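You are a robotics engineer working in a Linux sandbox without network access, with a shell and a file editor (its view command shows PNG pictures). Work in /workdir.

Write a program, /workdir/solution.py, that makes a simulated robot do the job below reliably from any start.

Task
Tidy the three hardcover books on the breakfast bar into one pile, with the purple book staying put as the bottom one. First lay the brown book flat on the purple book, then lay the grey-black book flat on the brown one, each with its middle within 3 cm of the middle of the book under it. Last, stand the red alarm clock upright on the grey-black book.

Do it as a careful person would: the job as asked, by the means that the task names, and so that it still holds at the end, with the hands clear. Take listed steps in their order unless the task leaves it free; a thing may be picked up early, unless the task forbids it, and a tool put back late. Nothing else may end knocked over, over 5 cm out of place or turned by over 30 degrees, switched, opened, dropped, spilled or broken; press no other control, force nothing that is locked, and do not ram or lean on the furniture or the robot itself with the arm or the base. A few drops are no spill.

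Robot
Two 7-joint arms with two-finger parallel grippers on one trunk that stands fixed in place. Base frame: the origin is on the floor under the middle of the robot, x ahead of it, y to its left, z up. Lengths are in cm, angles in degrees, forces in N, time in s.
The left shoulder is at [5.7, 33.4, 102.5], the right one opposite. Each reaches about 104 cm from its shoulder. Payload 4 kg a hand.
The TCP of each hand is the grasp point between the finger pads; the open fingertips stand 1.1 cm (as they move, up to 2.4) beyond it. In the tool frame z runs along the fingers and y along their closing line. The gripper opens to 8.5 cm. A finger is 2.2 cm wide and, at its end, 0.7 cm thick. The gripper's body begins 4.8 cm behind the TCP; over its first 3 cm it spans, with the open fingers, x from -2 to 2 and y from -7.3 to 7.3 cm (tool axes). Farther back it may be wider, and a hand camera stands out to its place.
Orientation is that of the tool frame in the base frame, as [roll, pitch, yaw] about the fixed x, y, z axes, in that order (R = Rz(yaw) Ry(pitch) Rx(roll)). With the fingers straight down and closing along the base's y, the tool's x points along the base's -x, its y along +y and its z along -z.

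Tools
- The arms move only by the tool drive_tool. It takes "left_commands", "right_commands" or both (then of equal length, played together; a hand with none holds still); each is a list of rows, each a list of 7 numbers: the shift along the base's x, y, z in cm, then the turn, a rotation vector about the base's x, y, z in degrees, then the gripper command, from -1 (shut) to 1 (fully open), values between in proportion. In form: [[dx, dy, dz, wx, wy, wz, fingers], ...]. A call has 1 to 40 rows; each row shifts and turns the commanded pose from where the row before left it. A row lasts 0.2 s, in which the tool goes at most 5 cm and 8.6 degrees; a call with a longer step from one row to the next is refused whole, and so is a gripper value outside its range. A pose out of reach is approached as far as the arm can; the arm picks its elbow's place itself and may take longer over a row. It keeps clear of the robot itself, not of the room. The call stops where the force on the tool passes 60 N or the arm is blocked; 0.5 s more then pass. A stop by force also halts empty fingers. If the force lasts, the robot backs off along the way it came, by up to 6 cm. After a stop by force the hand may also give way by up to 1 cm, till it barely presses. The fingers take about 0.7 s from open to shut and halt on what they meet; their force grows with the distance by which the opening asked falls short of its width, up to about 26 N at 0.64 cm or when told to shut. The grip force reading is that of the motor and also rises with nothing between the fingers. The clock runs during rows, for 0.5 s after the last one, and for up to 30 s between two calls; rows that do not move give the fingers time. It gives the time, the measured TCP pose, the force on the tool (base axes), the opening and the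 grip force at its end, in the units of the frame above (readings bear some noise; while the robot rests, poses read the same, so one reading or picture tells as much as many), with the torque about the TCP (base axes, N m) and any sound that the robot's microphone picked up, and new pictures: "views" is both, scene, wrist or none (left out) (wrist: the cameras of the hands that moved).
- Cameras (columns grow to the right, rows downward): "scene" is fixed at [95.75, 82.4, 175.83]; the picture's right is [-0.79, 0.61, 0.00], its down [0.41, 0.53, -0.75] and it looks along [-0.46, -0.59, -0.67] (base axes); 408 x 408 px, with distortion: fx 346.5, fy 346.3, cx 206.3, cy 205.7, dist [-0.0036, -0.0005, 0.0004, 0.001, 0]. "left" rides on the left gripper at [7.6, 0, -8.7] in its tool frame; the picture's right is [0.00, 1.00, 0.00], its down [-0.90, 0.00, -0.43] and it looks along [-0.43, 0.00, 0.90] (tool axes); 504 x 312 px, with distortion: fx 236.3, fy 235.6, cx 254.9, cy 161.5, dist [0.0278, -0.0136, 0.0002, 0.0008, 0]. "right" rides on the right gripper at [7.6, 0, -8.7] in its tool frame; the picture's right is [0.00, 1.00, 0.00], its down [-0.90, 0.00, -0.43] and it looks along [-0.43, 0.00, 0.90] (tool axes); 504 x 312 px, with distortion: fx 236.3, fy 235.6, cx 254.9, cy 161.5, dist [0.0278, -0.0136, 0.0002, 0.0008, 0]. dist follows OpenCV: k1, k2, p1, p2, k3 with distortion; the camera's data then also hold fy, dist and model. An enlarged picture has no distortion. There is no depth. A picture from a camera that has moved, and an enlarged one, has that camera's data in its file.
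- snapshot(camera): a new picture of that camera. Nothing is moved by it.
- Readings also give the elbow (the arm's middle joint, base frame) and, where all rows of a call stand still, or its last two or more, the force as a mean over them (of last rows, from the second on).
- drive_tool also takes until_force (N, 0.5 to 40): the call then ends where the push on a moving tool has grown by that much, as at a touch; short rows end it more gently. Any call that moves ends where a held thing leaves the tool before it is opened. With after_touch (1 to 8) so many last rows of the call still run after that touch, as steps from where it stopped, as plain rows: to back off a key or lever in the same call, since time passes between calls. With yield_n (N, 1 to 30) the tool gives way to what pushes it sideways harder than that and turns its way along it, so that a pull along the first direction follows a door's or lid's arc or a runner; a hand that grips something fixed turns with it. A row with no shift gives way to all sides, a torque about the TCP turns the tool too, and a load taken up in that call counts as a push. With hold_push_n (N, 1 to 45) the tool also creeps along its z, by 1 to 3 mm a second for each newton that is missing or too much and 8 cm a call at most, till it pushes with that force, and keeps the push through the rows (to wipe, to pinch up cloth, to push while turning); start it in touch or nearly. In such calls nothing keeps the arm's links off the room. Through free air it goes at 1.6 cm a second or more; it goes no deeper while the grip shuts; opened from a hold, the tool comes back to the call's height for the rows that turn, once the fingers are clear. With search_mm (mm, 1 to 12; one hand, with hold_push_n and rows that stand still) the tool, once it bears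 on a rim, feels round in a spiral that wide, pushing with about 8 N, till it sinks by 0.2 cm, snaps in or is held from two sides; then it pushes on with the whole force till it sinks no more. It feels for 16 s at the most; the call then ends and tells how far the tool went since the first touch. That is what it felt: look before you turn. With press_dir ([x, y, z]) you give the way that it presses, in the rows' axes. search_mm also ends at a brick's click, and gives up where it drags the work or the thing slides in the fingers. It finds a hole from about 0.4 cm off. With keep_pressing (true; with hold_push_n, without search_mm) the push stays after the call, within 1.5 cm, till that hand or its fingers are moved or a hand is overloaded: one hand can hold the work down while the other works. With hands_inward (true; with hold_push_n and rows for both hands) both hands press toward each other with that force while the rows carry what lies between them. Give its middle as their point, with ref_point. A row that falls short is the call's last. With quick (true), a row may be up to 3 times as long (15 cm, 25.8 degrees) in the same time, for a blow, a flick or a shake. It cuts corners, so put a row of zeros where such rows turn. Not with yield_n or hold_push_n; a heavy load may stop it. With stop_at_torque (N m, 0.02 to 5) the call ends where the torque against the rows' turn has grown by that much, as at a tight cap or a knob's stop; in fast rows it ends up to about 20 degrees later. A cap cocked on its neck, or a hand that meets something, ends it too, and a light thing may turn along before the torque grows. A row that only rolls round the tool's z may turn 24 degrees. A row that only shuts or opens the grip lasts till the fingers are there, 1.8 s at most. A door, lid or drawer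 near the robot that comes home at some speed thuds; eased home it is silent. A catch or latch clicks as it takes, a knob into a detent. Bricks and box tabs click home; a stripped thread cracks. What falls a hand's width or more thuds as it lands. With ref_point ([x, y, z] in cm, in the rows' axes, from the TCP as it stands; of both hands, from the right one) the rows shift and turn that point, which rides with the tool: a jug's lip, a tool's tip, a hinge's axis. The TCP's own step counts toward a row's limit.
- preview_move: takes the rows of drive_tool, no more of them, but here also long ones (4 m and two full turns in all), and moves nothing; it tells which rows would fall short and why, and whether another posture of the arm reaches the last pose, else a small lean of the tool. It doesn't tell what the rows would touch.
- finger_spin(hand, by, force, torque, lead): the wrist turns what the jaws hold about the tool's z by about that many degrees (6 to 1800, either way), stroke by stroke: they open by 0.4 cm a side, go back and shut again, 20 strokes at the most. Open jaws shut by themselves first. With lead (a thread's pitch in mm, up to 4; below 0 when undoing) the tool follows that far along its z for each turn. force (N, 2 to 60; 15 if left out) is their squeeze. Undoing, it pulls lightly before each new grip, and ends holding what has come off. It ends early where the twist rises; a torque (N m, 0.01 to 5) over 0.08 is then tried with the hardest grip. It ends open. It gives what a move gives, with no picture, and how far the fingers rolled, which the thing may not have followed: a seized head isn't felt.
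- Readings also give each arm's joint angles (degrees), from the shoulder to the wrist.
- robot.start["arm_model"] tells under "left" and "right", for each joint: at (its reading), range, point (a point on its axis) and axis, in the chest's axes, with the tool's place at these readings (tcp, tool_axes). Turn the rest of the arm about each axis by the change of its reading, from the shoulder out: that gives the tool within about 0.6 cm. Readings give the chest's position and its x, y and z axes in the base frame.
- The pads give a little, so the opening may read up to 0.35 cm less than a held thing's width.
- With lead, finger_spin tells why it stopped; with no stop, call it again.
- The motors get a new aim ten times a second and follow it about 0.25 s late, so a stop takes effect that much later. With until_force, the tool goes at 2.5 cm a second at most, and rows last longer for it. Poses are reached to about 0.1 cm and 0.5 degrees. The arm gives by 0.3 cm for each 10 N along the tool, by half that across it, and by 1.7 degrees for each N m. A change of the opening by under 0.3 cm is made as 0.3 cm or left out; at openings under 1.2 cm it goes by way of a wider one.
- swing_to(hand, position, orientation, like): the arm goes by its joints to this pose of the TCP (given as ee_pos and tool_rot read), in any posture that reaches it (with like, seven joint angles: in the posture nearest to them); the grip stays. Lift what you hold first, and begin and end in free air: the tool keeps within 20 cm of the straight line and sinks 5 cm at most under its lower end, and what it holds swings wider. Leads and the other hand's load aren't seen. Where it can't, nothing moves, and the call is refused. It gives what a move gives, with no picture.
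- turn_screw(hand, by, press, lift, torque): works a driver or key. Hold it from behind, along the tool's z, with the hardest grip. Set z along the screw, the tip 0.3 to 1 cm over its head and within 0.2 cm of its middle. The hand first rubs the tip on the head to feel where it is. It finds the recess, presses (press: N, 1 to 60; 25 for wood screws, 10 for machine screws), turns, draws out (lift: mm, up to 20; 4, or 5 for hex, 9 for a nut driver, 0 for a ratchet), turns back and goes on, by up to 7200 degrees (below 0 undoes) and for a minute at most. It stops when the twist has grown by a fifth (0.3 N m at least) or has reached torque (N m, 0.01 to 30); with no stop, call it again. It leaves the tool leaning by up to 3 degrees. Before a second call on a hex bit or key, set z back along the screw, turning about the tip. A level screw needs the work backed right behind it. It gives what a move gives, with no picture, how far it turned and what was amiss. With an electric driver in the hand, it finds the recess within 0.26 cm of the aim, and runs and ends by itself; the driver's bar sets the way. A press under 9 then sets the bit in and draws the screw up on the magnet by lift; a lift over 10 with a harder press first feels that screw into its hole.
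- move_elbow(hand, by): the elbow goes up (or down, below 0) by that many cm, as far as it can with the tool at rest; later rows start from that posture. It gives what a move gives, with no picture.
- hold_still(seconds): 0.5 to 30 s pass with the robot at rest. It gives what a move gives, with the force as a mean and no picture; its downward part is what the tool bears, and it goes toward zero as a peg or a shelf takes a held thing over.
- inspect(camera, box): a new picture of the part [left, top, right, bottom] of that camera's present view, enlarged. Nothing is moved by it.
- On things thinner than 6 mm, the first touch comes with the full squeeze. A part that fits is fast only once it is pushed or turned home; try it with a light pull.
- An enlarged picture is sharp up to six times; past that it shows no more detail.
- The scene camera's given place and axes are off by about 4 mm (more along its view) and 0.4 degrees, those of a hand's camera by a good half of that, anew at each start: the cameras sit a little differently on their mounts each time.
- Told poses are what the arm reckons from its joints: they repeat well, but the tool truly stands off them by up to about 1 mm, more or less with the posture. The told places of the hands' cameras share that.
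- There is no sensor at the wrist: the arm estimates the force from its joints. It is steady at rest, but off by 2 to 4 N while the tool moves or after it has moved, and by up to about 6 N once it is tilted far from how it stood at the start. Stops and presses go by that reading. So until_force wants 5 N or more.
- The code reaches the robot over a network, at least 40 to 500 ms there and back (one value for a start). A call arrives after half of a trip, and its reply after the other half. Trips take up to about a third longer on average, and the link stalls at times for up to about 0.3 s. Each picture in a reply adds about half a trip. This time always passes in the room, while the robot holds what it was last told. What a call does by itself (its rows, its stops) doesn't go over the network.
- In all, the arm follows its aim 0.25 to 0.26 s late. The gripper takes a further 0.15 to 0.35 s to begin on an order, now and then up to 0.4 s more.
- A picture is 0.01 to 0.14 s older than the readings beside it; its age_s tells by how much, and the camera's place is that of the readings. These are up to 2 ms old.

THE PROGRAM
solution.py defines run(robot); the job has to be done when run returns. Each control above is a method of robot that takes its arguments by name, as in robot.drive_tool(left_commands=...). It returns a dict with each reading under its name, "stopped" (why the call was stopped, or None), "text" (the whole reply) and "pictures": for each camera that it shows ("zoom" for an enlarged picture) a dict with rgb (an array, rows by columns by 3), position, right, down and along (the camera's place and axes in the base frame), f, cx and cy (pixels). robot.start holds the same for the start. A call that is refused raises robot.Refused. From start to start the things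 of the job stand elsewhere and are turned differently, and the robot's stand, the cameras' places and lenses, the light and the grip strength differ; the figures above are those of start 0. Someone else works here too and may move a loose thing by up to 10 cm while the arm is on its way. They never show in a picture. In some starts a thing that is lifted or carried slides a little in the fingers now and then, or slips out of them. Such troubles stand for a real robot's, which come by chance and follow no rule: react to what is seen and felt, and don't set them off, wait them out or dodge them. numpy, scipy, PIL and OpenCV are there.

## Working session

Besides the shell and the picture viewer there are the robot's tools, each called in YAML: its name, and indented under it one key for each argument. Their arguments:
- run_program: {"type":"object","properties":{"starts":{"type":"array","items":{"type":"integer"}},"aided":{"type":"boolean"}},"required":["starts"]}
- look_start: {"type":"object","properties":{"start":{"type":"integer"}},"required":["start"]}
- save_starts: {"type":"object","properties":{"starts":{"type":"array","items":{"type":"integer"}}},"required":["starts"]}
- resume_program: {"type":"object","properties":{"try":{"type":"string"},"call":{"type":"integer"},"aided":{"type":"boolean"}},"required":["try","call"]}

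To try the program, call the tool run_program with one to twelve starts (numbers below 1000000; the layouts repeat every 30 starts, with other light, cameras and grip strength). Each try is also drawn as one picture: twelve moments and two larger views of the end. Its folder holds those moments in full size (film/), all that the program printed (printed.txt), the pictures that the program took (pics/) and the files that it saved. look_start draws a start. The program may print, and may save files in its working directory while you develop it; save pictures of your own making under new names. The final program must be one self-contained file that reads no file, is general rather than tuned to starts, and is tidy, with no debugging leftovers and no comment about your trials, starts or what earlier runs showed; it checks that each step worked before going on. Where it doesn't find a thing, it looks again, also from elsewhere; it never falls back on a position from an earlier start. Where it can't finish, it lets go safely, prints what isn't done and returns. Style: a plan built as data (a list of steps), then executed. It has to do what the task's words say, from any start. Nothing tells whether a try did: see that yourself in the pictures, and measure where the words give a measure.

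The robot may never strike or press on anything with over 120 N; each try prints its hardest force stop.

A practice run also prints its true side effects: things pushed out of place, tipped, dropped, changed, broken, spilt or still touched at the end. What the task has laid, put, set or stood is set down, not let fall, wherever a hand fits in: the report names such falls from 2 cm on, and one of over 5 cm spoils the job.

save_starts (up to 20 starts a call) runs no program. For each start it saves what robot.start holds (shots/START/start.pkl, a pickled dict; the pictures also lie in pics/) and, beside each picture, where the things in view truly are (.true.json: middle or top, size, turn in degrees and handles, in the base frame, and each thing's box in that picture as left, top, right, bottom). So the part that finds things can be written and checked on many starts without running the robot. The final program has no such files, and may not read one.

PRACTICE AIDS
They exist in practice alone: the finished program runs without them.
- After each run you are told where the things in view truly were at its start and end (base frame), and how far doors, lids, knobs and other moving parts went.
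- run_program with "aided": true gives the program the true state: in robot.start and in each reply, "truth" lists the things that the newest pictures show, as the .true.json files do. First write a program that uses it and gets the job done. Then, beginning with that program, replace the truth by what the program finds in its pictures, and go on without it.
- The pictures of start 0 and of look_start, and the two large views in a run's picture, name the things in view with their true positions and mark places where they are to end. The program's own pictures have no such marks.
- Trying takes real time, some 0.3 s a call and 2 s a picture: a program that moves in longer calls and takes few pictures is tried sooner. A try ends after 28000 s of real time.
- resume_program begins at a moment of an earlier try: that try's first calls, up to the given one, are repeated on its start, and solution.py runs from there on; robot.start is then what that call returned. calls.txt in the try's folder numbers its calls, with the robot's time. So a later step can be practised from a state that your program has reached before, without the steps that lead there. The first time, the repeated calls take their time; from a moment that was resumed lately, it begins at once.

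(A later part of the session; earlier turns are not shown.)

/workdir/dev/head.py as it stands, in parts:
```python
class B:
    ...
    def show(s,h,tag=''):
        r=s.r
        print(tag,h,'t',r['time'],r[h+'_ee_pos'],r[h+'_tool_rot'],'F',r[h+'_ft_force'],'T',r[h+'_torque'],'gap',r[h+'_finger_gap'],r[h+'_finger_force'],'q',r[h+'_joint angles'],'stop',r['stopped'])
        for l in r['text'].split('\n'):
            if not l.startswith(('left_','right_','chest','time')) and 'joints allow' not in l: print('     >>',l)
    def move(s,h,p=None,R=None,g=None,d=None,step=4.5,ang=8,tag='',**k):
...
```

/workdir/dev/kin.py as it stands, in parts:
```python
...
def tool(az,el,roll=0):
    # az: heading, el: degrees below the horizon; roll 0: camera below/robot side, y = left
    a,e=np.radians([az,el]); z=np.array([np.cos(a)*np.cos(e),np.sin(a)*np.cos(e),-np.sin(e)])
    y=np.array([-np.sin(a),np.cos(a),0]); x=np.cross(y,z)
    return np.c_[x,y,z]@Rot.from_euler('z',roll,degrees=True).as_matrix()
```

```bash
cd /workdir; head -20 runs/004_start0/printed.txt | cut -c1-250; ls runs/004_start0/pics/*.png; cat > dev/mont.py <<'E'
import sys
from PIL import Image, ImageDraw
def mont(files,out,cols=3,scale=1.0):
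    ims=[Image.open(f).convert('RGB') for f in files]
    ims=[i.resize((int(i.width*scale),int(i.height*scale)),Image.LANCZOS) for i in ims]
    w=max(i.width for i in ims);h=max(i.height for i in ims)
    W=Image.new('RGB',(w*min(cols,len(ims)),h*((len(ims)+cols-1)//cols)))
    for k,(i,f) in enumerate(zip(ims,files)):
        ImageDraw.Draw(i).text((3,3),'/'.join(f.split('/')[-3:]).replace('pics/',''),fill=(0,255,255))
        W.paste(i,(w*(k%cols),h*(k//cols)))
    W.save(out)
if __name__=='__main__':
    mont(sys.argv[3:],'/tmp/a.png',int(sys.argv[1]),float(sys.argv[2]))
E
python3 dev/mont.py 4 1 $(ls runs/004_start0/pics/*.png | tail -n +4)
```

```text
 right t 3.5 [79.3, -22.0, 105.26] [180.0, 20.0, 179.9] F [-2.0, -1.3, -1.8] T [0.22, -0.47, 0.12] gap 8.53 0.0 q [11.0, 50.9, 4.8, 29.3, -0.8, 80.1, 171.3] stop None
    truth [([71.8, 34.5, 93.2], -46.0, 90, [91.5, 94.9]), ([71.5, 7.6, 93.0], 0.0, 90, [91.5, 94.4]), ([71.0, -22.0, 93.1], 0.0, 90, [91.5, 94.7]), ([87.0, 17.7, 99.1], 49.0, 4, [91.3, 107.0])]
 right t 7.3 [79.33, -22.02, 93.32] [179.9, 20.0, 179.9] F [-0.3, -1.3, 2.2] T [0.26, 0.02, 0.26] gap 8.53 0.0 q [12.0, 51.3, 5.7, 50.3, -1.6, 58.7, 171.3] stop None
    truth [([71.8, 34.5, 93.2], -46.0, 90, [91.5, 94.9]), ([71.5, 7.6, 93.0], 0.0, 90, [91.5, 94.4]), ([71.0, -22.0, 93.1], -4.0, 90, [91.5, 94.7]), ([87.0, 17.7, 99.1], 49.0, 4, [91.3, 107.0])]
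hook right t 8.7 [78.06, -22.01, 93.47] [180.0, 20.1, 179.9] F [2.8, -1.0, 1.2] T [0.28, -0.07, 0.14] gap 8.53 0.5 q [11.1, 49.2, 2.7, 54.5, 1.5, 56.6, 169.6] stop None
    truth [([71.8, 34.5, 93.2], -46.0, 90, [91.5, 94.9]), ([71.5, 7.6, 93.0], 0.0, 90, [91.5, 94.4]), ([69.8, -22.0, 93.1], 0.0, 90, [91.5, 94.7]), ([87.0, 17.7, 99.1], 49.0, 4, [91.3, 107.0])]
hook right t 10.1 [76.69, -21.98, 93.46] [180.0, 20.1, 179.9] F [4.0, -0.7, 1.7] T [0.12, 0.27, 0.06] gap 8.53 0.2 q [10.4, 47.0, 0.4, 58.9, 4.0, 54.3, 167.9] stop None
    truth [([71.8, 34.5, 93.2], -46.0, 90, [91.5, 94.9]), ([71.5, 7.6, 93.0], 0.0, 90, [91.5, 94.4]), ([68.4, -22.0, 93.1], 3.0, 90, [91.5, 94.7]), ([87.0, 17.7, 99.1], 49.0, 4, [91.3, 107.0])]
hook right t 11.5 [75.33, -22.04, 93.47] [180.0, 20.1, 179.9] F [4.1, -1.2, 2.9] T [0.18, 0.0, 0.16] gap 8.53 0.3 q [10.6, 45.1, 0.3, 62.7, 4.3, 52.5, 167.4] stop None
    truth [([71.8, 34.5, 93.2], -46.0, 90, [91.5, 94.9]), ([71.5, 7.6, 93.0], 0.0, 90, [91.5, 94.4]), ([67.1, -22.0, 93.1], 0.0, 90, [91.5, 94.7]), ([87.0, 17.7, 99.1], 49.0, 4, [91.3, 107.0])]
hook right t 12.9 [73.76, -21.99, 93.25] [-180.0, 20.0, 179.9] F [-1.4, -1.8, -0.6] T [0.42, -0.35, 0.19] gap 8.53 0.1 q [9.2, 43.2, -3.1, 67.1, 7.7, 50.3, 164.8] stop None
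     >> heard: thud
    truth [([71.8, 34.5, 93.2], -46.0, 90, [91.5, 94.9]), ([71.5, 7.6, 93.0], 0.0, 90, [91.5, 94.4]), ([60.4, -27.5, 4.7], 5.0, 89, [0.9, 8.6]), ([87.0, 17.7, 99.1], 49.0, 4, [91.3, 107.0])]
 right t 13.7 [74.73, -22.03, 93.21] [180.0, 19.9, 179.9] F [-3.8, -1.8, -0.7] T [0.32, -0.63, 0.23] gap 8.53 0.0 q [9.0, 44.6, -3.3, 64.4, 7.7, 51.7, 165.2] stop None
 right t 14.8 [74.74, -22.06, 105.21] [179.9, 19.9, 179.9] F [-1.1, -1.0, -1.4] T [0.25, -0.18, 0.1] gap 8.53 0.1 q [8.5, 41.5, -5.1, 48.1, 7.7, 71.1, 166.9] stop None
    truth [([71.8, 34.5, 93.2], -46.0, 90, [91.5, 94.9]), ([71.5, 7.6, 93.0], 0.0, 90, [91.5, 94.4]), ([87.0, 17.7, 99.1], 49.0, 4, [91.3, 107.0])]
 right t 16.6 [71.96, 4.04, 110.01] [-179.5, 45.2, -144.6] F [-2.4, -2.1, -1.2] T [0.53, -0.42, 0.34] gap 8.53 0.1 q [8.5, 37.8, -36.8, 66.8, 30.6, 37.3, 168.1] stop None
    truth [([71.8, 34.5, 93.2], -46.0, 90, [91.5, 94.9]), ([71.5, 7.6, 93.0], 0.0, 90, [91.5, 94.4]), ([87.0, 17.7, 99.1], 49.0, 4, [91.3, 107.0])]
 right t 18.9 [50.08, -19.98, 118.08] [179.5, 20.0, 180.0] F [-2.0, -0.5, -1.8] T [0.16, -0.31, 0.08] gap 8.53 0.2 q [-6.8, 8.1, -33.0, 77.8, 12.6, 77.0, 154.1] stop None
 right t 22.7 [34.99, -54.99, 117.96] [-179.8, 9.9, 160.0] F [-0.5, -2.2, -1.6] T [0.3, -0.02, 0.05] gap 8.53 0.1 q [62.3, -21.4, 72.5, 84.3, 22.1, 91.9, 173.6] stop None
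runs/004_start0/pics/000_left.png
runs/004_start0/pics/000_right.png
runs/004_start0/pics/000_scene.png
runs/004_start0/pics/001_right.png
runs/004_start0/pics/001_scene.png
runs/004_start0/pics/002_right.png
runs/004_start0/pics/002_scene.png
runs/004_start0/pics/003_scene.png
runs/004_start0/pics/004_scene.png
runs/004_start0/pics/005_scene.png
runs/004_start0/pics/006_scene.png
runs/004_start0/pics/008_right.png
runs/004_start0/pics/008_scene.png
runs/004_start0/pics/009_right.png
runs/004_start0/pics/009_scene.png
runs/004_start0/pics/010_zoom.png
runs/004_start0/pics/014_left.png
runs/004_start0/pics/014_scene.png
runs/004_start0/pics/015_zoom.png
```

View /tmp/a.png

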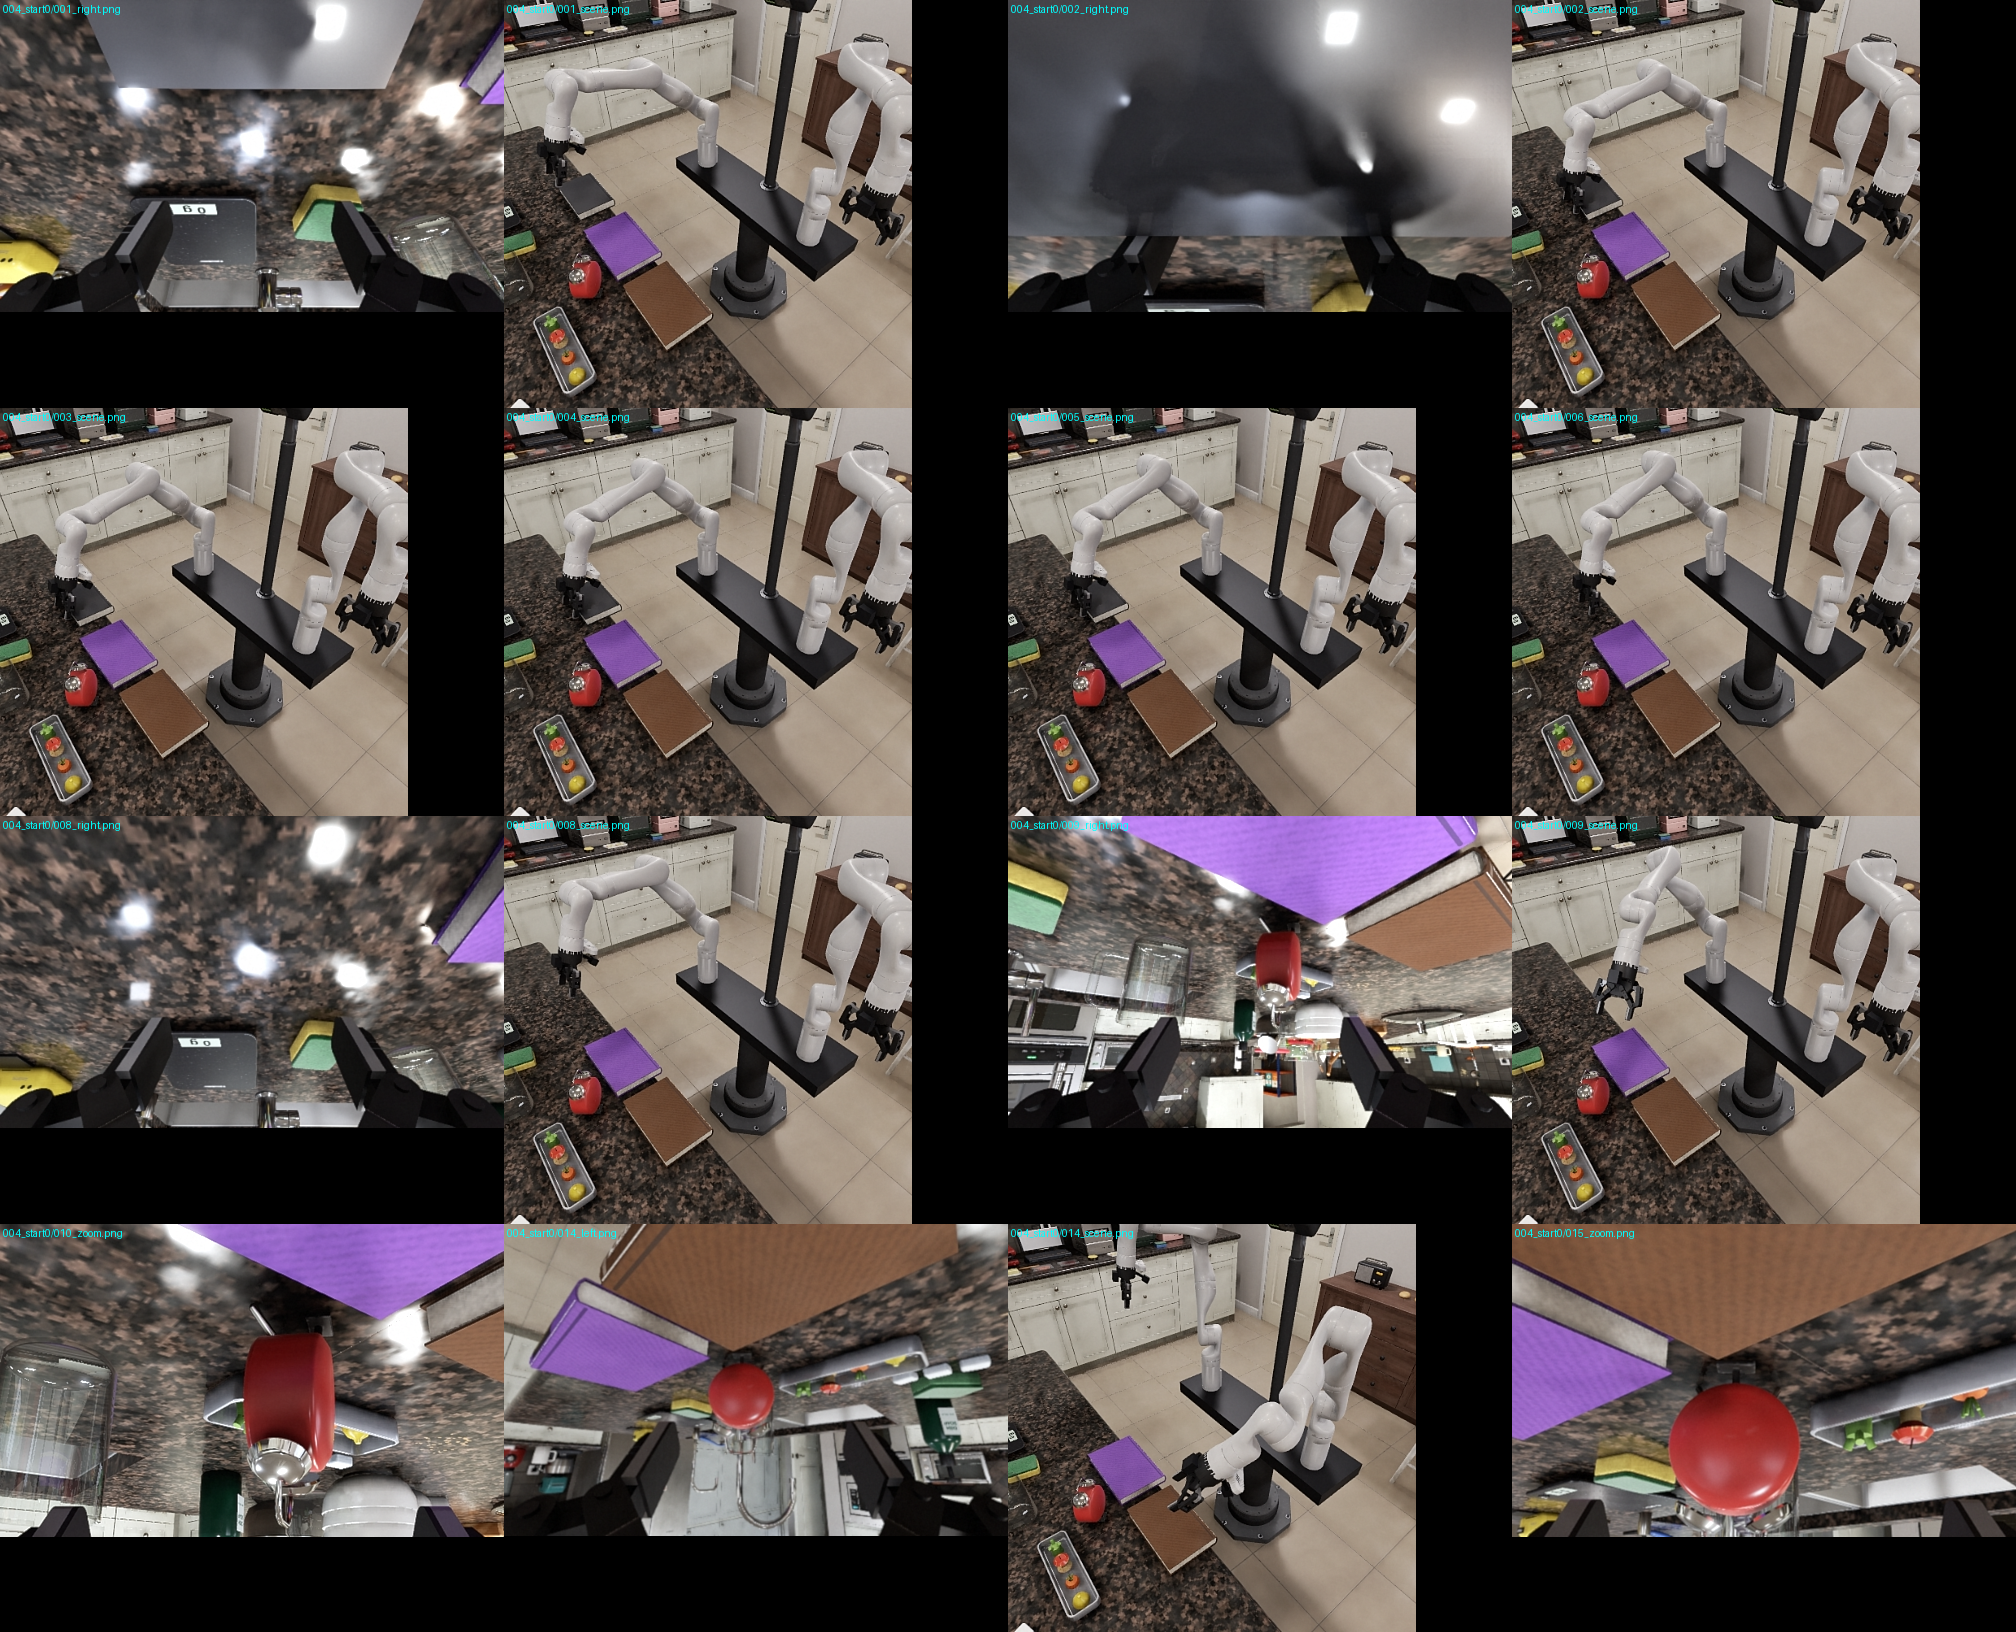

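```bash
cd /workdir; cat > dev/cam.py <<'E'
import numpy as np, json, cv2
from PIL import Image
def load(p):
    d=json.load(open(p.replace('.png','.json'))); d['rgb']=np.array(Image.open(p).convert('RGB')); return d
def proj(c,P):
    Q=(np.asarray(P,float)-c['position'])@np.array([c['right'],c['down'],c['along']]).T
    x=Q[...,0]/Q[...,2];y=Q[...,1]/Q[...,2]
    k1,k2,p1,p2,k3=c.get('dist',np.zeros(5));r2=x*x+y*y;k=1+k1*r2+k2*r2**2+k3*r2**3
    xd=x*k+2*p1*x*y+p2*(r2+2*x*x);yd=y*k+p1*(r2+2*y*y)+2*p2*x*y
    return np.stack([c['f']*xd+c['cx'],c.get('fy',c['f'])*yd+c['cy']],-1)
def top(c,z,x0,x1,y0,y1,s=10):
    X,Y=np.meshgrid(np.arange(x1,x0,-1/s),np.arange(y1,y0,-1/s),indexing='ij')
    uv=proj(c,np.stack([X,Y,np.full_like(X,z)],-1)).astype(np.float32)
    return cv2.remap(c['rgb'],uv[...,0],uv[...,1],cv2.INTER_CUBIC)
E
cd dev; python3 - <<'E'
from cam import *
out=[]
for p,y0 in(('../runs/002_start0/pics/003_right.png',-50),('../runs/002_start0/pics/002_left.png',10),('../runs/004_start0/pics/009_scene.png',-40),('../shots/0/pics/000_right.png',-50)):
    c=load(p); im=top(c,91.5,56,74,y0,y0+70,20)
    for x in range(58,74,2):
        cv2.line(im,(0,(74-x)*20),(60,(74-x)*20),(0,255,0));cv2.putText(im,str(x),(62,(74-x)*20+5),0,0.5,(0,255,0));cv2.line(im,(1340,(74-x)*20),(1400,(74-x)*20),(0,255,0))
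    out.append(im)
Image.fromarray(np.vstack(out)).save('/tmp/a.png')
E
```

```text
(no output)
```

View /tmp/a.png

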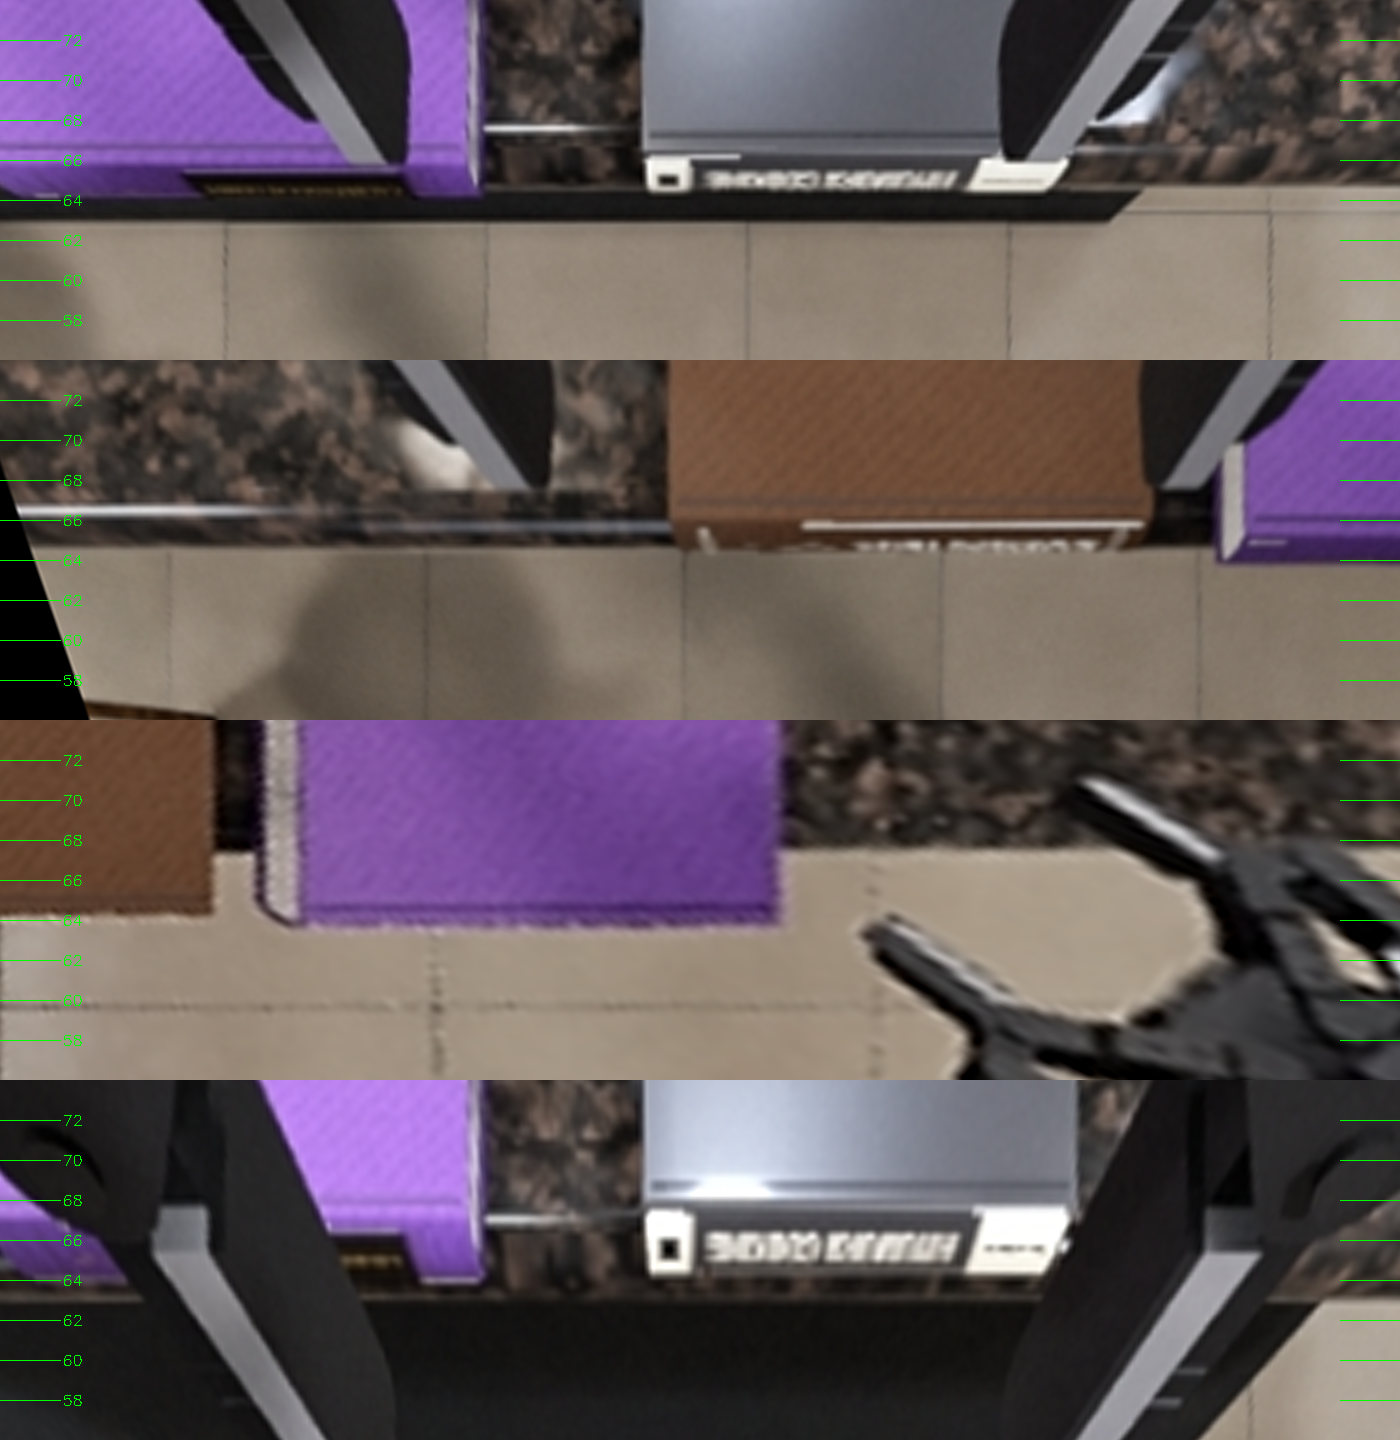

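```bash
cd /workdir; cat > dev/e1.py <<'E'
def run(robot):
    b=B(robot)
    T=b.truth; br,pu,gr,ck=[np.array(t['centre']) for t in T]
    h='right'
    b.move(h,R=tool(0,90,90),ang=20)
    b.move(h,[52,10,115],tool(5,45,90))
    b.move(h,[54,24,105],tool(5,0,90),views='both')
    b.move(h,[56,20.7,89.8],tool(0,0,90),g=-1,views='both')
    b.move(h,d=[10,0,0],step=0.4,until_force=5,tag='edge')
    b.move(h,[56,20.7,89.8])
    b.move(h,[56,34.5,93.2])
    b.move(h,d=[10,0,0],step=0.4,until_force=5,tag='spine') if 0 else None
    b.move(h,g=0.3,views='both')
    b.move(h,[63.7,34.5,93.2],step=1,views='both')
    b.move(h,g=-1,views='both',tag='grip')
    b.r=robot.hold_still(seconds=1);b.show(h)
    for i in range(5):
        b.move(h,d=[0,0,1],step=0.5,views='both',tag='lift')
    b.r=robot.hold_still(seconds=5);b.show(h)
    b.move(h,d=[0,0,0.1],views='both')
E
cat dev/kin.py dev/head.py dev/e1.py > solution.py
```

```text
(no output)
```

run_program:
  starts: [0]
  aided: true

```text
start 0: the program ran to its end; ended at 35 s after 18 calls; force stops 0; side effects: book is still touched; picture: runs/005_start0/film.png
truly, at the start (base frame, cm): book middle [71.8, 34.5, 93.2], turned -46.0 degrees; book middle [71.5, 7.6, 93.0], turned 0.0 degrees; book middle [71.0, -22.0, 93.1], turned 0.0 degrees; alarm clock middle [87.0, 17.7, 99.1], turned 49.0 degrees
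truly, at the end (base frame, cm): book middle [71.7, 34.2, 93.8], turned -135.0 degrees; book middle [74.3, 6.2, 93.0], turned 0.0 degrees; book middle [71.0, -22.0, 93.1], turned 0.0 degrees; alarm clock middle [87.0, 17.7, 99.1], turned 49.0 degrees; carrot top middle [99.0, 32.6, 93.6], turned -90.0 degrees; lemon end middle [99.0, 37.8, 93.1], turned -90.0 degrees; scrap dish middle [99.0, 30.0, 93.0], turned -90.0 degrees; apple core middle [99.0, 27.4, 94.4], turned -90.0 degrees; broccoli stalk middle [99.0, 22.0, 93.9], turned -90.0 degrees
 None
    truth [([71.9, 34.4, 93.2], -144.0, 90, [91.5, 94.9]), ([74.3, 6.2, 93.0], 0.0, 90, [91.5, 94.4]), ([71.0, -22.0, 93.1], 0.0, 90, [91.5, 94.7]), ([87.0, 17.7, 99.1], 49.0, 4, [91.3, 107.0])]
lift right t 24.9 [63.76, 34.42, 93.16] [90.3, 0.7, 90.2] F [-1.2, -3.4, -3.3] T [0.4, 0.26, 1.07] gap 3.35 25.8 q [71.4, 91.3, 29.4, 14.5, 66.0, 64.6, -14.6] stop None
    truth [([71.9, 34.4, 93.3], -105.0, 89, [91.5, 95.1]), ([74.3, 6.2, 93.0], 0.0, 90, [91.5, 94.4]), ([71.0, -22.0, 93.1], 0.0, 90, [91.5, 94.7]), ([87.0, 17.7, 99.1], 49.0, 4, [91.3, 107.0])]
lift right t 26.4 [63.69, 34.32, 93.48] [91.3, 0.8, 90.0] F [-1.9, -2.0, -4.3] T [0.29, 0.27, 0.69] gap 3.35 25.6 q [71.6, 90.2, 29.0, 15.6, 65.3, 64.4, -13.9] stop stopped in row 2 (right hand): the arm was blocked; the commanded pose is now the measured one
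     >> stops so far: 1
     >> stopped in row 2 (right hand): the arm was blocked; the commanded pose is now the measured one
    truth [([71.8, 34.3, 93.5], -150.0, 89, [91.5, 95.4]), ([74.3, 6.2, 93.0], 0.0, 90, [91.5, 94.4]), ([71.0, -22.0, 93.1], 0.0, 90, [91.5, 94.7]), ([87.0, 17.7, 99.1], 49.0, 4, [91.3, 107.0])]
lift right t 27.6 [63.61, 34.26, 93.58] [91.3, 1.3, 90.1] F [-1.5, -1.9, -4.6] T [0.25, 0.22, 0.66] gap 3.35 25.5 q [72.0, 89.5, 29.2, 17.3, 65.5, 63.9, -14.2] stop None
     >> stops so far: 1
    truth [([71.8, 34.3, 93.6], -135.0, 89, [91.5, 95.6]), ([74.3, 6.2, 93.0], 0.0, 90, [91.5, 94.4]), ([71.0, -22.0, 93.1], 0.0, 90, [91.5, 94.7]), ([87.0, 17.7, 99.1], 49.0, 4, [91.3, 107.0])]
lift right t 28.6 [63.57, 34.23, 93.88] [91.9, 2.0, 90.1] F [-4.3, -2.7, -4.1] T [0.28, 0.33, 0.88] gap 3.35 25.5 q [72.2, 88.7, 28.9, 18.2, 65.2, 63.6, -13.3] stop None
     >> stops so far: 1
    truth [([71.7, 34.2, 93.8], -135.0, 88, [91.5, 96.0]), ([74.3, 6.2, 93.0], 0.0, 90, [91.5, 94.4]), ([71.0, -22.0, 93.1], 0.0, 90, [91.5, 94.7]), ([87.0, 17.7, 99.1], 49.0, 4, [91.3, 107.0])]
 right t 34.2 [63.58, 34.21, 93.92] [91.9, 2.0, 90.0] F [-2.5, -1.2, -3.1] T [0.29, 0.78, 0.76] gap 3.35 26.0 q [72.1, 88.8, 28.9, 17.9, 65.2, 63.8, -13.1] stop None
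     >> stops so far: 1
 right t 34.9 [63.59, 34.21, 93.91] [91.8, 2.0, 90.0] F [-1.1, -2.1, -3.8] T [0.35, 0.58, 1.05] gap 3.35 25.9 q [72.2, 88.8, 29.0, 18.0, 65.3, 63.7, -13.3] stop None
     >> stops so far: 1
    truth [([71.7, 34.2, 93.8], -134.0, 88, [91.5, 96.1]), ([74.3, 6.2, 93.0], 0.0, 90, [91.5, 94.4]), ([71.0, -22.0, 93.1], 0.0, 90, [91.5, 94.7]), ([87.0, 17.7, 99.1], 49.0, 4, [91.3, 107.0])]
```

```bash
cd /workdir; head -28 runs/005_start0/printed.txt | cut -c1-250; python3 dev/mont.py 4 0.9 $(ls runs/005_start0/pics/*.png | tail -n +4 | head -10) $(ls runs/005_start0/pics/*.png | tail -2)
```

```text
 right t 2.3 [34.76, -14.18, 118.88] [-180.0, 0.1, 89.8] F [0.0, -2.3, -1.1] T [0.34, -0.14, -0.01] gap 8.53 0.0 q [43.4, 4.5, 11.7, 75.7, -0.8, 100.0, 57.9] stop None
 right t 4.2 [51.99, 10.02, 115.04] [135.5, 0.2, 95.2] F [-1.5, -2.0, 0.4] T [0.24, 0.01, 0.28] gap 8.53 0.1 q [63.6, 23.2, 7.0, 74.3, 37.5, 58.7, 24.3] stop None
 right t 6.3 [53.94, 23.96, 105.07] [89.7, -0.1, 95.0] F [-2.9, -4.3, 1.4] T [-0.14, 0.3, 1.08] gap 8.53 0.0 q [93.9, 60.4, 41.4, 80.4, 83.0, 48.8, -48.7] stop None
    truth [([71.8, 34.5, 93.2], -46.0, 90, [91.5, 94.9]), ([71.5, 7.6, 93.0], 0.0, 90, [91.5, 94.4]), ([71.0, -22.0, 93.1], 0.0, 90, [91.5, 94.7]), ([87.0, 17.7, 99.1], 49.0, 4, [91.3, 107.0])]
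 right t 7.7 [56.07, 20.65, 89.79] [89.6, 0.0, 90.1] F [-2.4, -2.1, 2.2] T [0.06, 0.36, 0.87] gap 0.0 19.2 q [90.1, 76.9, 38.6, 76.8, 80.0, 53.0, -60.4] stop None
    truth [([71.8, 34.5, 93.2], -46.0, 90, [91.5, 94.9]), ([71.5, 7.6, 93.0], 0.0, 90, [91.5, 94.4]), ([71.0, -22.0, 93.1], 0.0, 90, [91.5, 94.7]), ([87.0, 17.7, 99.1], 49.0, 4, [91.3, 107.0])]
edge right t 12.6 [63.77, 20.65, 89.72] [89.8, 0.0, 90.1] F [-3.1, -2.3, 2.7] T [-0.11, 0.47, 0.71] gap 0.0 19.2 q [81.8, 79.1, 39.7, 68.7, 82.0, 48.8, -57.8] stop stopped in row 21 (right hand): the force on the tool changed by as much as was asked;
     >> stopped in row 21 (right hand): the force on the tool changed by as much as was asked; the commanded pose now lies on the row's line, as far along as the tool got
 right t 13.7 [56.05, 20.72, 89.89] [89.8, 0.0, 90.2] F [-3.8, -2.8, 1.6] T [0.12, 0.27, 0.89] gap 0.0 19.0 q [90.0, 76.5, 38.1, 76.9, 80.3, 53.1, -60.3] stop None
 right t 15.3 [55.98, 34.5, 93.09] [90.0, 0.1, 89.9] F [-2.8, -3.7, 1.9] T [0.16, 0.1, 0.96] gap 0.0 19.5 q [81.2, 85.1, 30.1, 32.4, 67.8, 66.5, -25.2] stop None
 right t 16.8 [55.94, 34.53, 93.17] [90.0, 0.1, 90.1] F [-3.0, -3.0, 0.5] T [0.12, -0.02, 0.86] gap 5.55 0.1 q [81.3, 85.0, 30.1, 32.7, 67.8, 66.3, -25.3] stop None
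    truth [([71.8, 34.5, 93.2], -46.0, 90, [91.5, 94.9]), ([74.3, 6.2, 93.0], 0.0, 90, [91.5, 94.4]), ([71.0, -22.0, 93.1], 0.0, 90, [91.5, 94.7]), ([87.0, 17.7, 99.1], 49.0, 4, [91.3, 107.0])]
 right t 19.0 [63.68, 34.53, 93.12] [90.1, 0.0, 90.0] F [-3.8, -1.9, 0.7] T [-0.05, 0.02, 0.9] gap 5.55 0.0 q [70.8, 92.5, 29.1, 11.5, 65.8, 65.7, -13.7] stop None
    truth [([71.8, 34.5, 93.2], -46.0, 90, [91.5, 94.9]), ([74.3, 6.2, 93.0], 0.0, 90, [91.5, 94.4]), ([71.0, -22.0, 93.1], 0.0, 90, [91.5, 94.7]), ([87.0, 17.7, 99.1], 49.0, 4, [91.3, 107.0])]
grip right t 21.2 [63.7, 34.49, 93.03] [90.2, 0.1, 90.0] F [-2.1, -1.4, 1.5] T [0.03, 0.27, 0.93] gap 3.35 26.0 q [70.9, 92.4, 29.2, 11.9, 65.7, 65.6, -13.8] stop None
    truth [([71.9, 34.5, 93.2], -177.0, 90, [91.5, 94.9]), ([74.3, 6.2, 93.0], 0.0, 90, [91.5, 94.4]), ([71.0, -22.0, 93.1], 0.0, 90, [91.5, 94.7]), ([87.0, 17.7, 99.1], 49.0, 4, [91.3, 107.0])]
 right t 22.8 [63.7, 34.49, 93.03] [90.2, 0.1, 90.0] F [-2.5, -2.0, 1.1] T [0.0, 0.41, 0.93] gap 3.35 25.7 q [70.9, 92.4, 29.2, 11.8, 65.7, 65.6, -13.8] stop None
lift right t 23.8 [63.71, 34.42, 93.06] [90.3, 0.2, 90.1] F [-2.1, -1.8, 0.7] T [0.31, 0.36, 1.02] gap 3.35 25.8 q [71.3, 91.6, 29.3, 13.8, 65.9, 64.9, -14.7] stop None
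    truth [([71.9, 34.4, 93.2], -144.0, 90, [91.5, 94.9]), ([74.3, 6.2, 93.0], 0.0, 90, [91.5, 94.4]), ([71.0, -22.0, 93.1], 0.0, 90, [91.5, 94.7]), ([87.0, 17.7, 99.1], 49.0, 4, [91.3, 107.0])]
lift right t 24.9 [63.76, 34.42, 93.16] [90.3, 0.7, 90.2] F [-1.2, -3.4, -3.3] T [0.4, 0.26, 1.07] gap 3.35 25.8 q [71.4, 91.3, 29.4, 14.5, 66.0, 64.6, -14.6] stop None
    truth [([71.9, 34.4, 93.3], -105.0, 89, [91.5, 95.1]), ([74.3, 6.2, 93.0], 0.0, 90, [91.5, 94.4]), ([71.0, -22.0, 93.1], 0.0, 90, [91.5, 94.7]), ([87.0, 17.7, 99.1], 49.0, 4, [91.3, 107.0])]
lift right t 26.4 [63.69, 34.32, 93.48] [91.3, 0.8, 90.0] F [-1.9, -2.0, -4.3] T [0.29, 0.27, 0.69] gap 3.35 25.6 q [71.6, 90.2, 29.0, 15.6, 65.3, 64.4, -13.9] stop stopped in row 2 (right hand): the arm was blocked; the commanded pose is now the mea
     >> stops so far: 1
     >> stopped in row 2 (right hand): the arm was blocked; the commanded pose is now the measured one
    truth [([71.8, 34.3, 93.5], -150.0, 89, [91.5, 95.4]), ([74.3, 6.2, 93.0], 0.0, 90, [91.5, 94.4]), ([71.0, -22.0, 93.1], 0.0, 90, [91.5, 94.7]), ([87.0, 17.7, 99.1], 49.0, 4, [91.3, 107.0])]
lift right t 27.6 [63.61, 34.26, 93.58] [91.3, 1.3, 90.1] F [-1.5, -1.9, -4.6] T [0.25, 0.22, 0.66] gap 3.35 25.5 q [72.0, 89.5, 29.2, 17.3, 65.5, 63.9, -14.2] stop None
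     >> stops so far: 1
    truth [([71.8, 34.3, 93.6], -135.0, 89, [91.5, 95.6]), ([74.3, 6.2, 93.0], 0.0, 90, [91.5, 94.4]), ([71.0, -22.0, 93.1], 0.0, 90, [91.5, 94.7]), ([87.0, 17.7, 99.1], 49.0, 4, [91.3, 107.0])]
```

View /tmp/a.png

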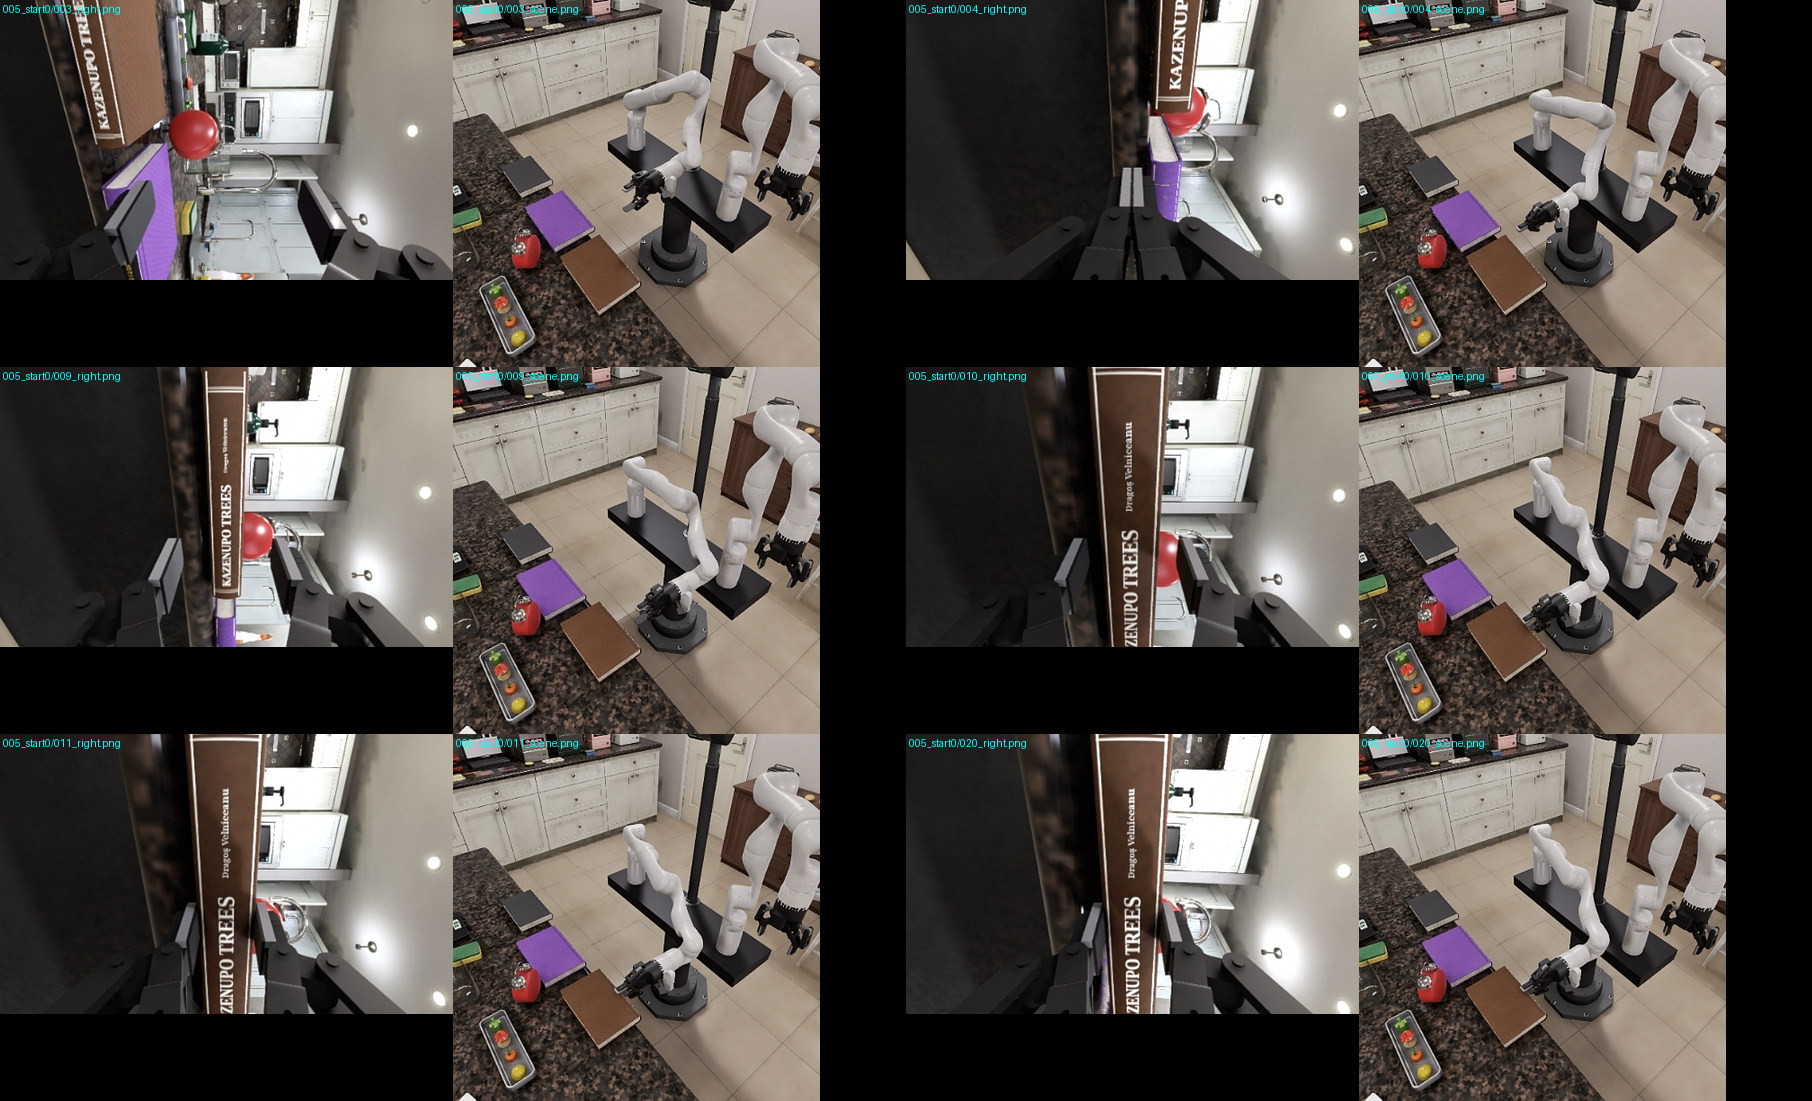

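```bash
cd /workdir; cat > dev/e1.py <<'E'
def run(robot):
    b=B(robot)
    T=b.truth; br,pu,gr,ck=[np.array(t['centre']) for t in T]
    h='right'
    b.move(h,R=tool(0,90,90),ang=20)
    b.move(h,[52,10,115],tool(5,45,90))
    b.move(h,[54,34,105],tool(15,0,90))
    b.move(h,[58,45,89.8],tool(25,0,90),g=-1)
    b.move(h,[58,52,89.8],tool(30,0,90),g=-1)
    b.move(h,d=[8,0,0],step=0.4,until_force=5,tag='edge')
    b.move(h,[57,52,89.8])
    b.move(h,[56,34.5,93.2],tool(15,0,90))
    for i in range(2):
        b.move(h,d=[0,0,1],step=0.5,tag='freelift')
    b.move(h,[56,34.5,93.2],g=0.3)
    b.move(h,[63.2,34.0,93.2],step=1)
    b.move(h,g=-1,views='scene',tag='grip')
    for i in range(3):
        b.move(h,d=[0,0,1],step=0.5,views='scene',tag='lift')
    b.move(h,d=[0,0,3],step=0.5,views='scene',tag='lift')
    b.r=robot.hold_still(seconds=5);b.show(h)
    b.move(h,d=[0,0,0.1],views='both')
E
cat dev/kin.py dev/head.py dev/e1.py > solution.py
```

```text
(no output)
```

run_program:
  starts: [0]
  aided: true

```text
start 0: the program ran to its end; ended at 35 s after 19 calls; force stops 0; side effects: none; picture: runs/006_start0/film.png
truly, at the start (base frame, cm): book middle [71.8, 34.5, 93.2], turned -46.0 degrees; book middle [71.5, 7.6, 93.0], turned 0.0 degrees; book middle [71.0, -22.0, 93.1], turned 0.0 degrees; alarm clock middle [87.0, 17.7, 99.1], turned 49.0 degrees
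truly, at the end (base frame, cm): book middle [76.5, 32.0, 93.2], turned -91.0 degrees; book middle [71.5, 7.6, 93.0], turned 0.0 degrees; book middle [71.0, -22.0, 93.1], turned 0.0 degrees; alarm clock middle [87.0, 17.7, 99.1], turned 49.0 degrees; carrot top middle [99.0, 32.6, 93.6], turned -90.0 degrees; lemon end middle [99.0, 37.8, 93.1], turned -90.0 degrees; scrap dish middle [99.0, 30.0, 93.0], turned -90.0 degrees; apple core middle [99.0, 27.4, 94.4], turned -90.0 degrees; broccoli stalk middle [99.0, 22.0, 93.9], turned -90.0 degrees
4.05, 93.15] [90.0, -0.2, 105.2] F [-3.3, -3.6, 1.9] T [-0.08, 0.11, 0.86] gap 5.55 0.1 q [83.2, 82.3, 50.2, 55.3, 78.0, 34.6, -51.8] stop None
grip right t 23.5 [63.27, 34.02, 93.25] [90.0, -0.2, 105.2] F [-2.7, -3.7, 0.6] T [-0.04, -0.07, 0.86] gap 0.0 20.5 q [83.2, 82.2, 50.2, 55.4, 78.0, 34.5, -51.8] stop None
    truth [([76.5, 32.0, 93.2], -91.0, 90, [91.5, 94.9]), ([71.5, 7.6, 93.0], 0.0, 90, [91.5, 94.4]), ([71.0, -22.0, 93.1], 0.0, 90, [91.5, 94.7]), ([87.0, 17.7, 99.1], 49.0, 4, [91.3, 107.0])]
lift right t 24.4 [63.27, 34.03, 94.18] [90.1, -0.2, 105.2] F [-1.1, -3.6, -0.1] T [0.03, -0.27, 0.73] gap 0.0 21.1 q [83.3, 81.1, 50.2, 55.8, 78.1, 34.2, -51.1] stop None
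    truth [([76.5, 32.0, 93.2], -91.0, 90, [91.5, 94.9]), ([71.5, 7.6, 93.0], 0.0, 90, [91.5, 94.4]), ([71.0, -22.0, 93.1], 0.0, 90, [91.5, 94.7]), ([87.0, 17.7, 99.1], 49.0, 4, [91.3, 107.0])]
lift right t 25.4 [63.28, 34.03, 95.26] [90.0, -0.2, 105.2] F [-2.4, -2.6, 0.7] T [0.0, 0.0, 0.57] gap 0.0 21.4 q [83.4, 80.1, 50.1, 56.2, 78.1, 33.9, -50.3] stop None
    truth [([76.5, 32.0, 93.2], -91.0, 90, [91.5, 94.9]), ([71.5, 7.6, 93.0], 0.0, 90, [91.5, 94.4]), ([71.0, -22.0, 93.1], 0.0, 90, [91.5, 94.7]), ([87.0, 17.7, 99.1], 49.0, 4, [91.3, 107.0])]
lift right t 26.4 [63.3, 34.02, 96.14] [90.0, -0.1, 105.2] F [-2.1, -0.7, 0.1] T [0.02, -0.08, 0.39] gap 0.0 20.9 q [83.4, 79.1, 50.1, 56.6, 78.1, 33.6, -49.7] stop None
    truth [([76.5, 32.0, 93.2], -91.0, 90, [91.5, 94.9]), ([71.5, 7.6, 93.0], 0.0, 90, [91.5, 94.4]), ([71.0, -22.0, 93.1], 0.0, 90, [91.5, 94.7]), ([87.0, 17.7, 99.1], 49.0, 4, [91.3, 107.0])]
lift right t 28.2 [63.27, 34.03, 99.14] [90.1, -0.1, 105.2] F [-3.3, -3.1, -0.2] T [-0.02, -0.05, 0.66] gap 0.0 20.6 q [83.5, 76.0, 49.8, 57.3, 78.0, 32.9, -47.0] stop None
    truth [([76.5, 32.0, 93.2], -91.0, 90, [91.5, 94.9]), ([71.5, 7.6, 93.0], 0.0, 90, [91.5, 94.4]), ([71.0, -22.0, 93.1], 0.0, 90, [91.5, 94.7]), ([87.0, 17.7, 99.1], 49.0, 4, [91.3, 107.0])]
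 right t 33.8 [63.28, 34.03, 99.17] [90.0, -0.2, 105.2] F [-3.4, -3.2, -0.4] T [-0.01, -0.09, 0.67] gap 0.0 21.2 q [83.5, 76.0, 49.8, 57.3, 78.0, 32.9, -47.0] stop None
 right t 34.5 [63.27, 34.02, 99.28] [90.0, -0.1, 105.2] F [-2.6, -3.3, 0.0] T [-0.03, -0.05, 0.76] gap 0.0 21.3 q [83.5, 75.9, 49.8, 57.3, 78.0, 32.9, -46.9] stop None
    truth [([76.5, 32.0, 93.2], -91.0, 90, [91.5, 94.9]), ([71.5, 7.6, 93.0], 0.0, 90, [91.5, 94.4]), ([71.0, -22.0, 93.1], 0.0, 90, [91.5, 94.7]), ([87.0, 17.7, 99.1], 49.0, 4, [91.3, 107.0])]
```

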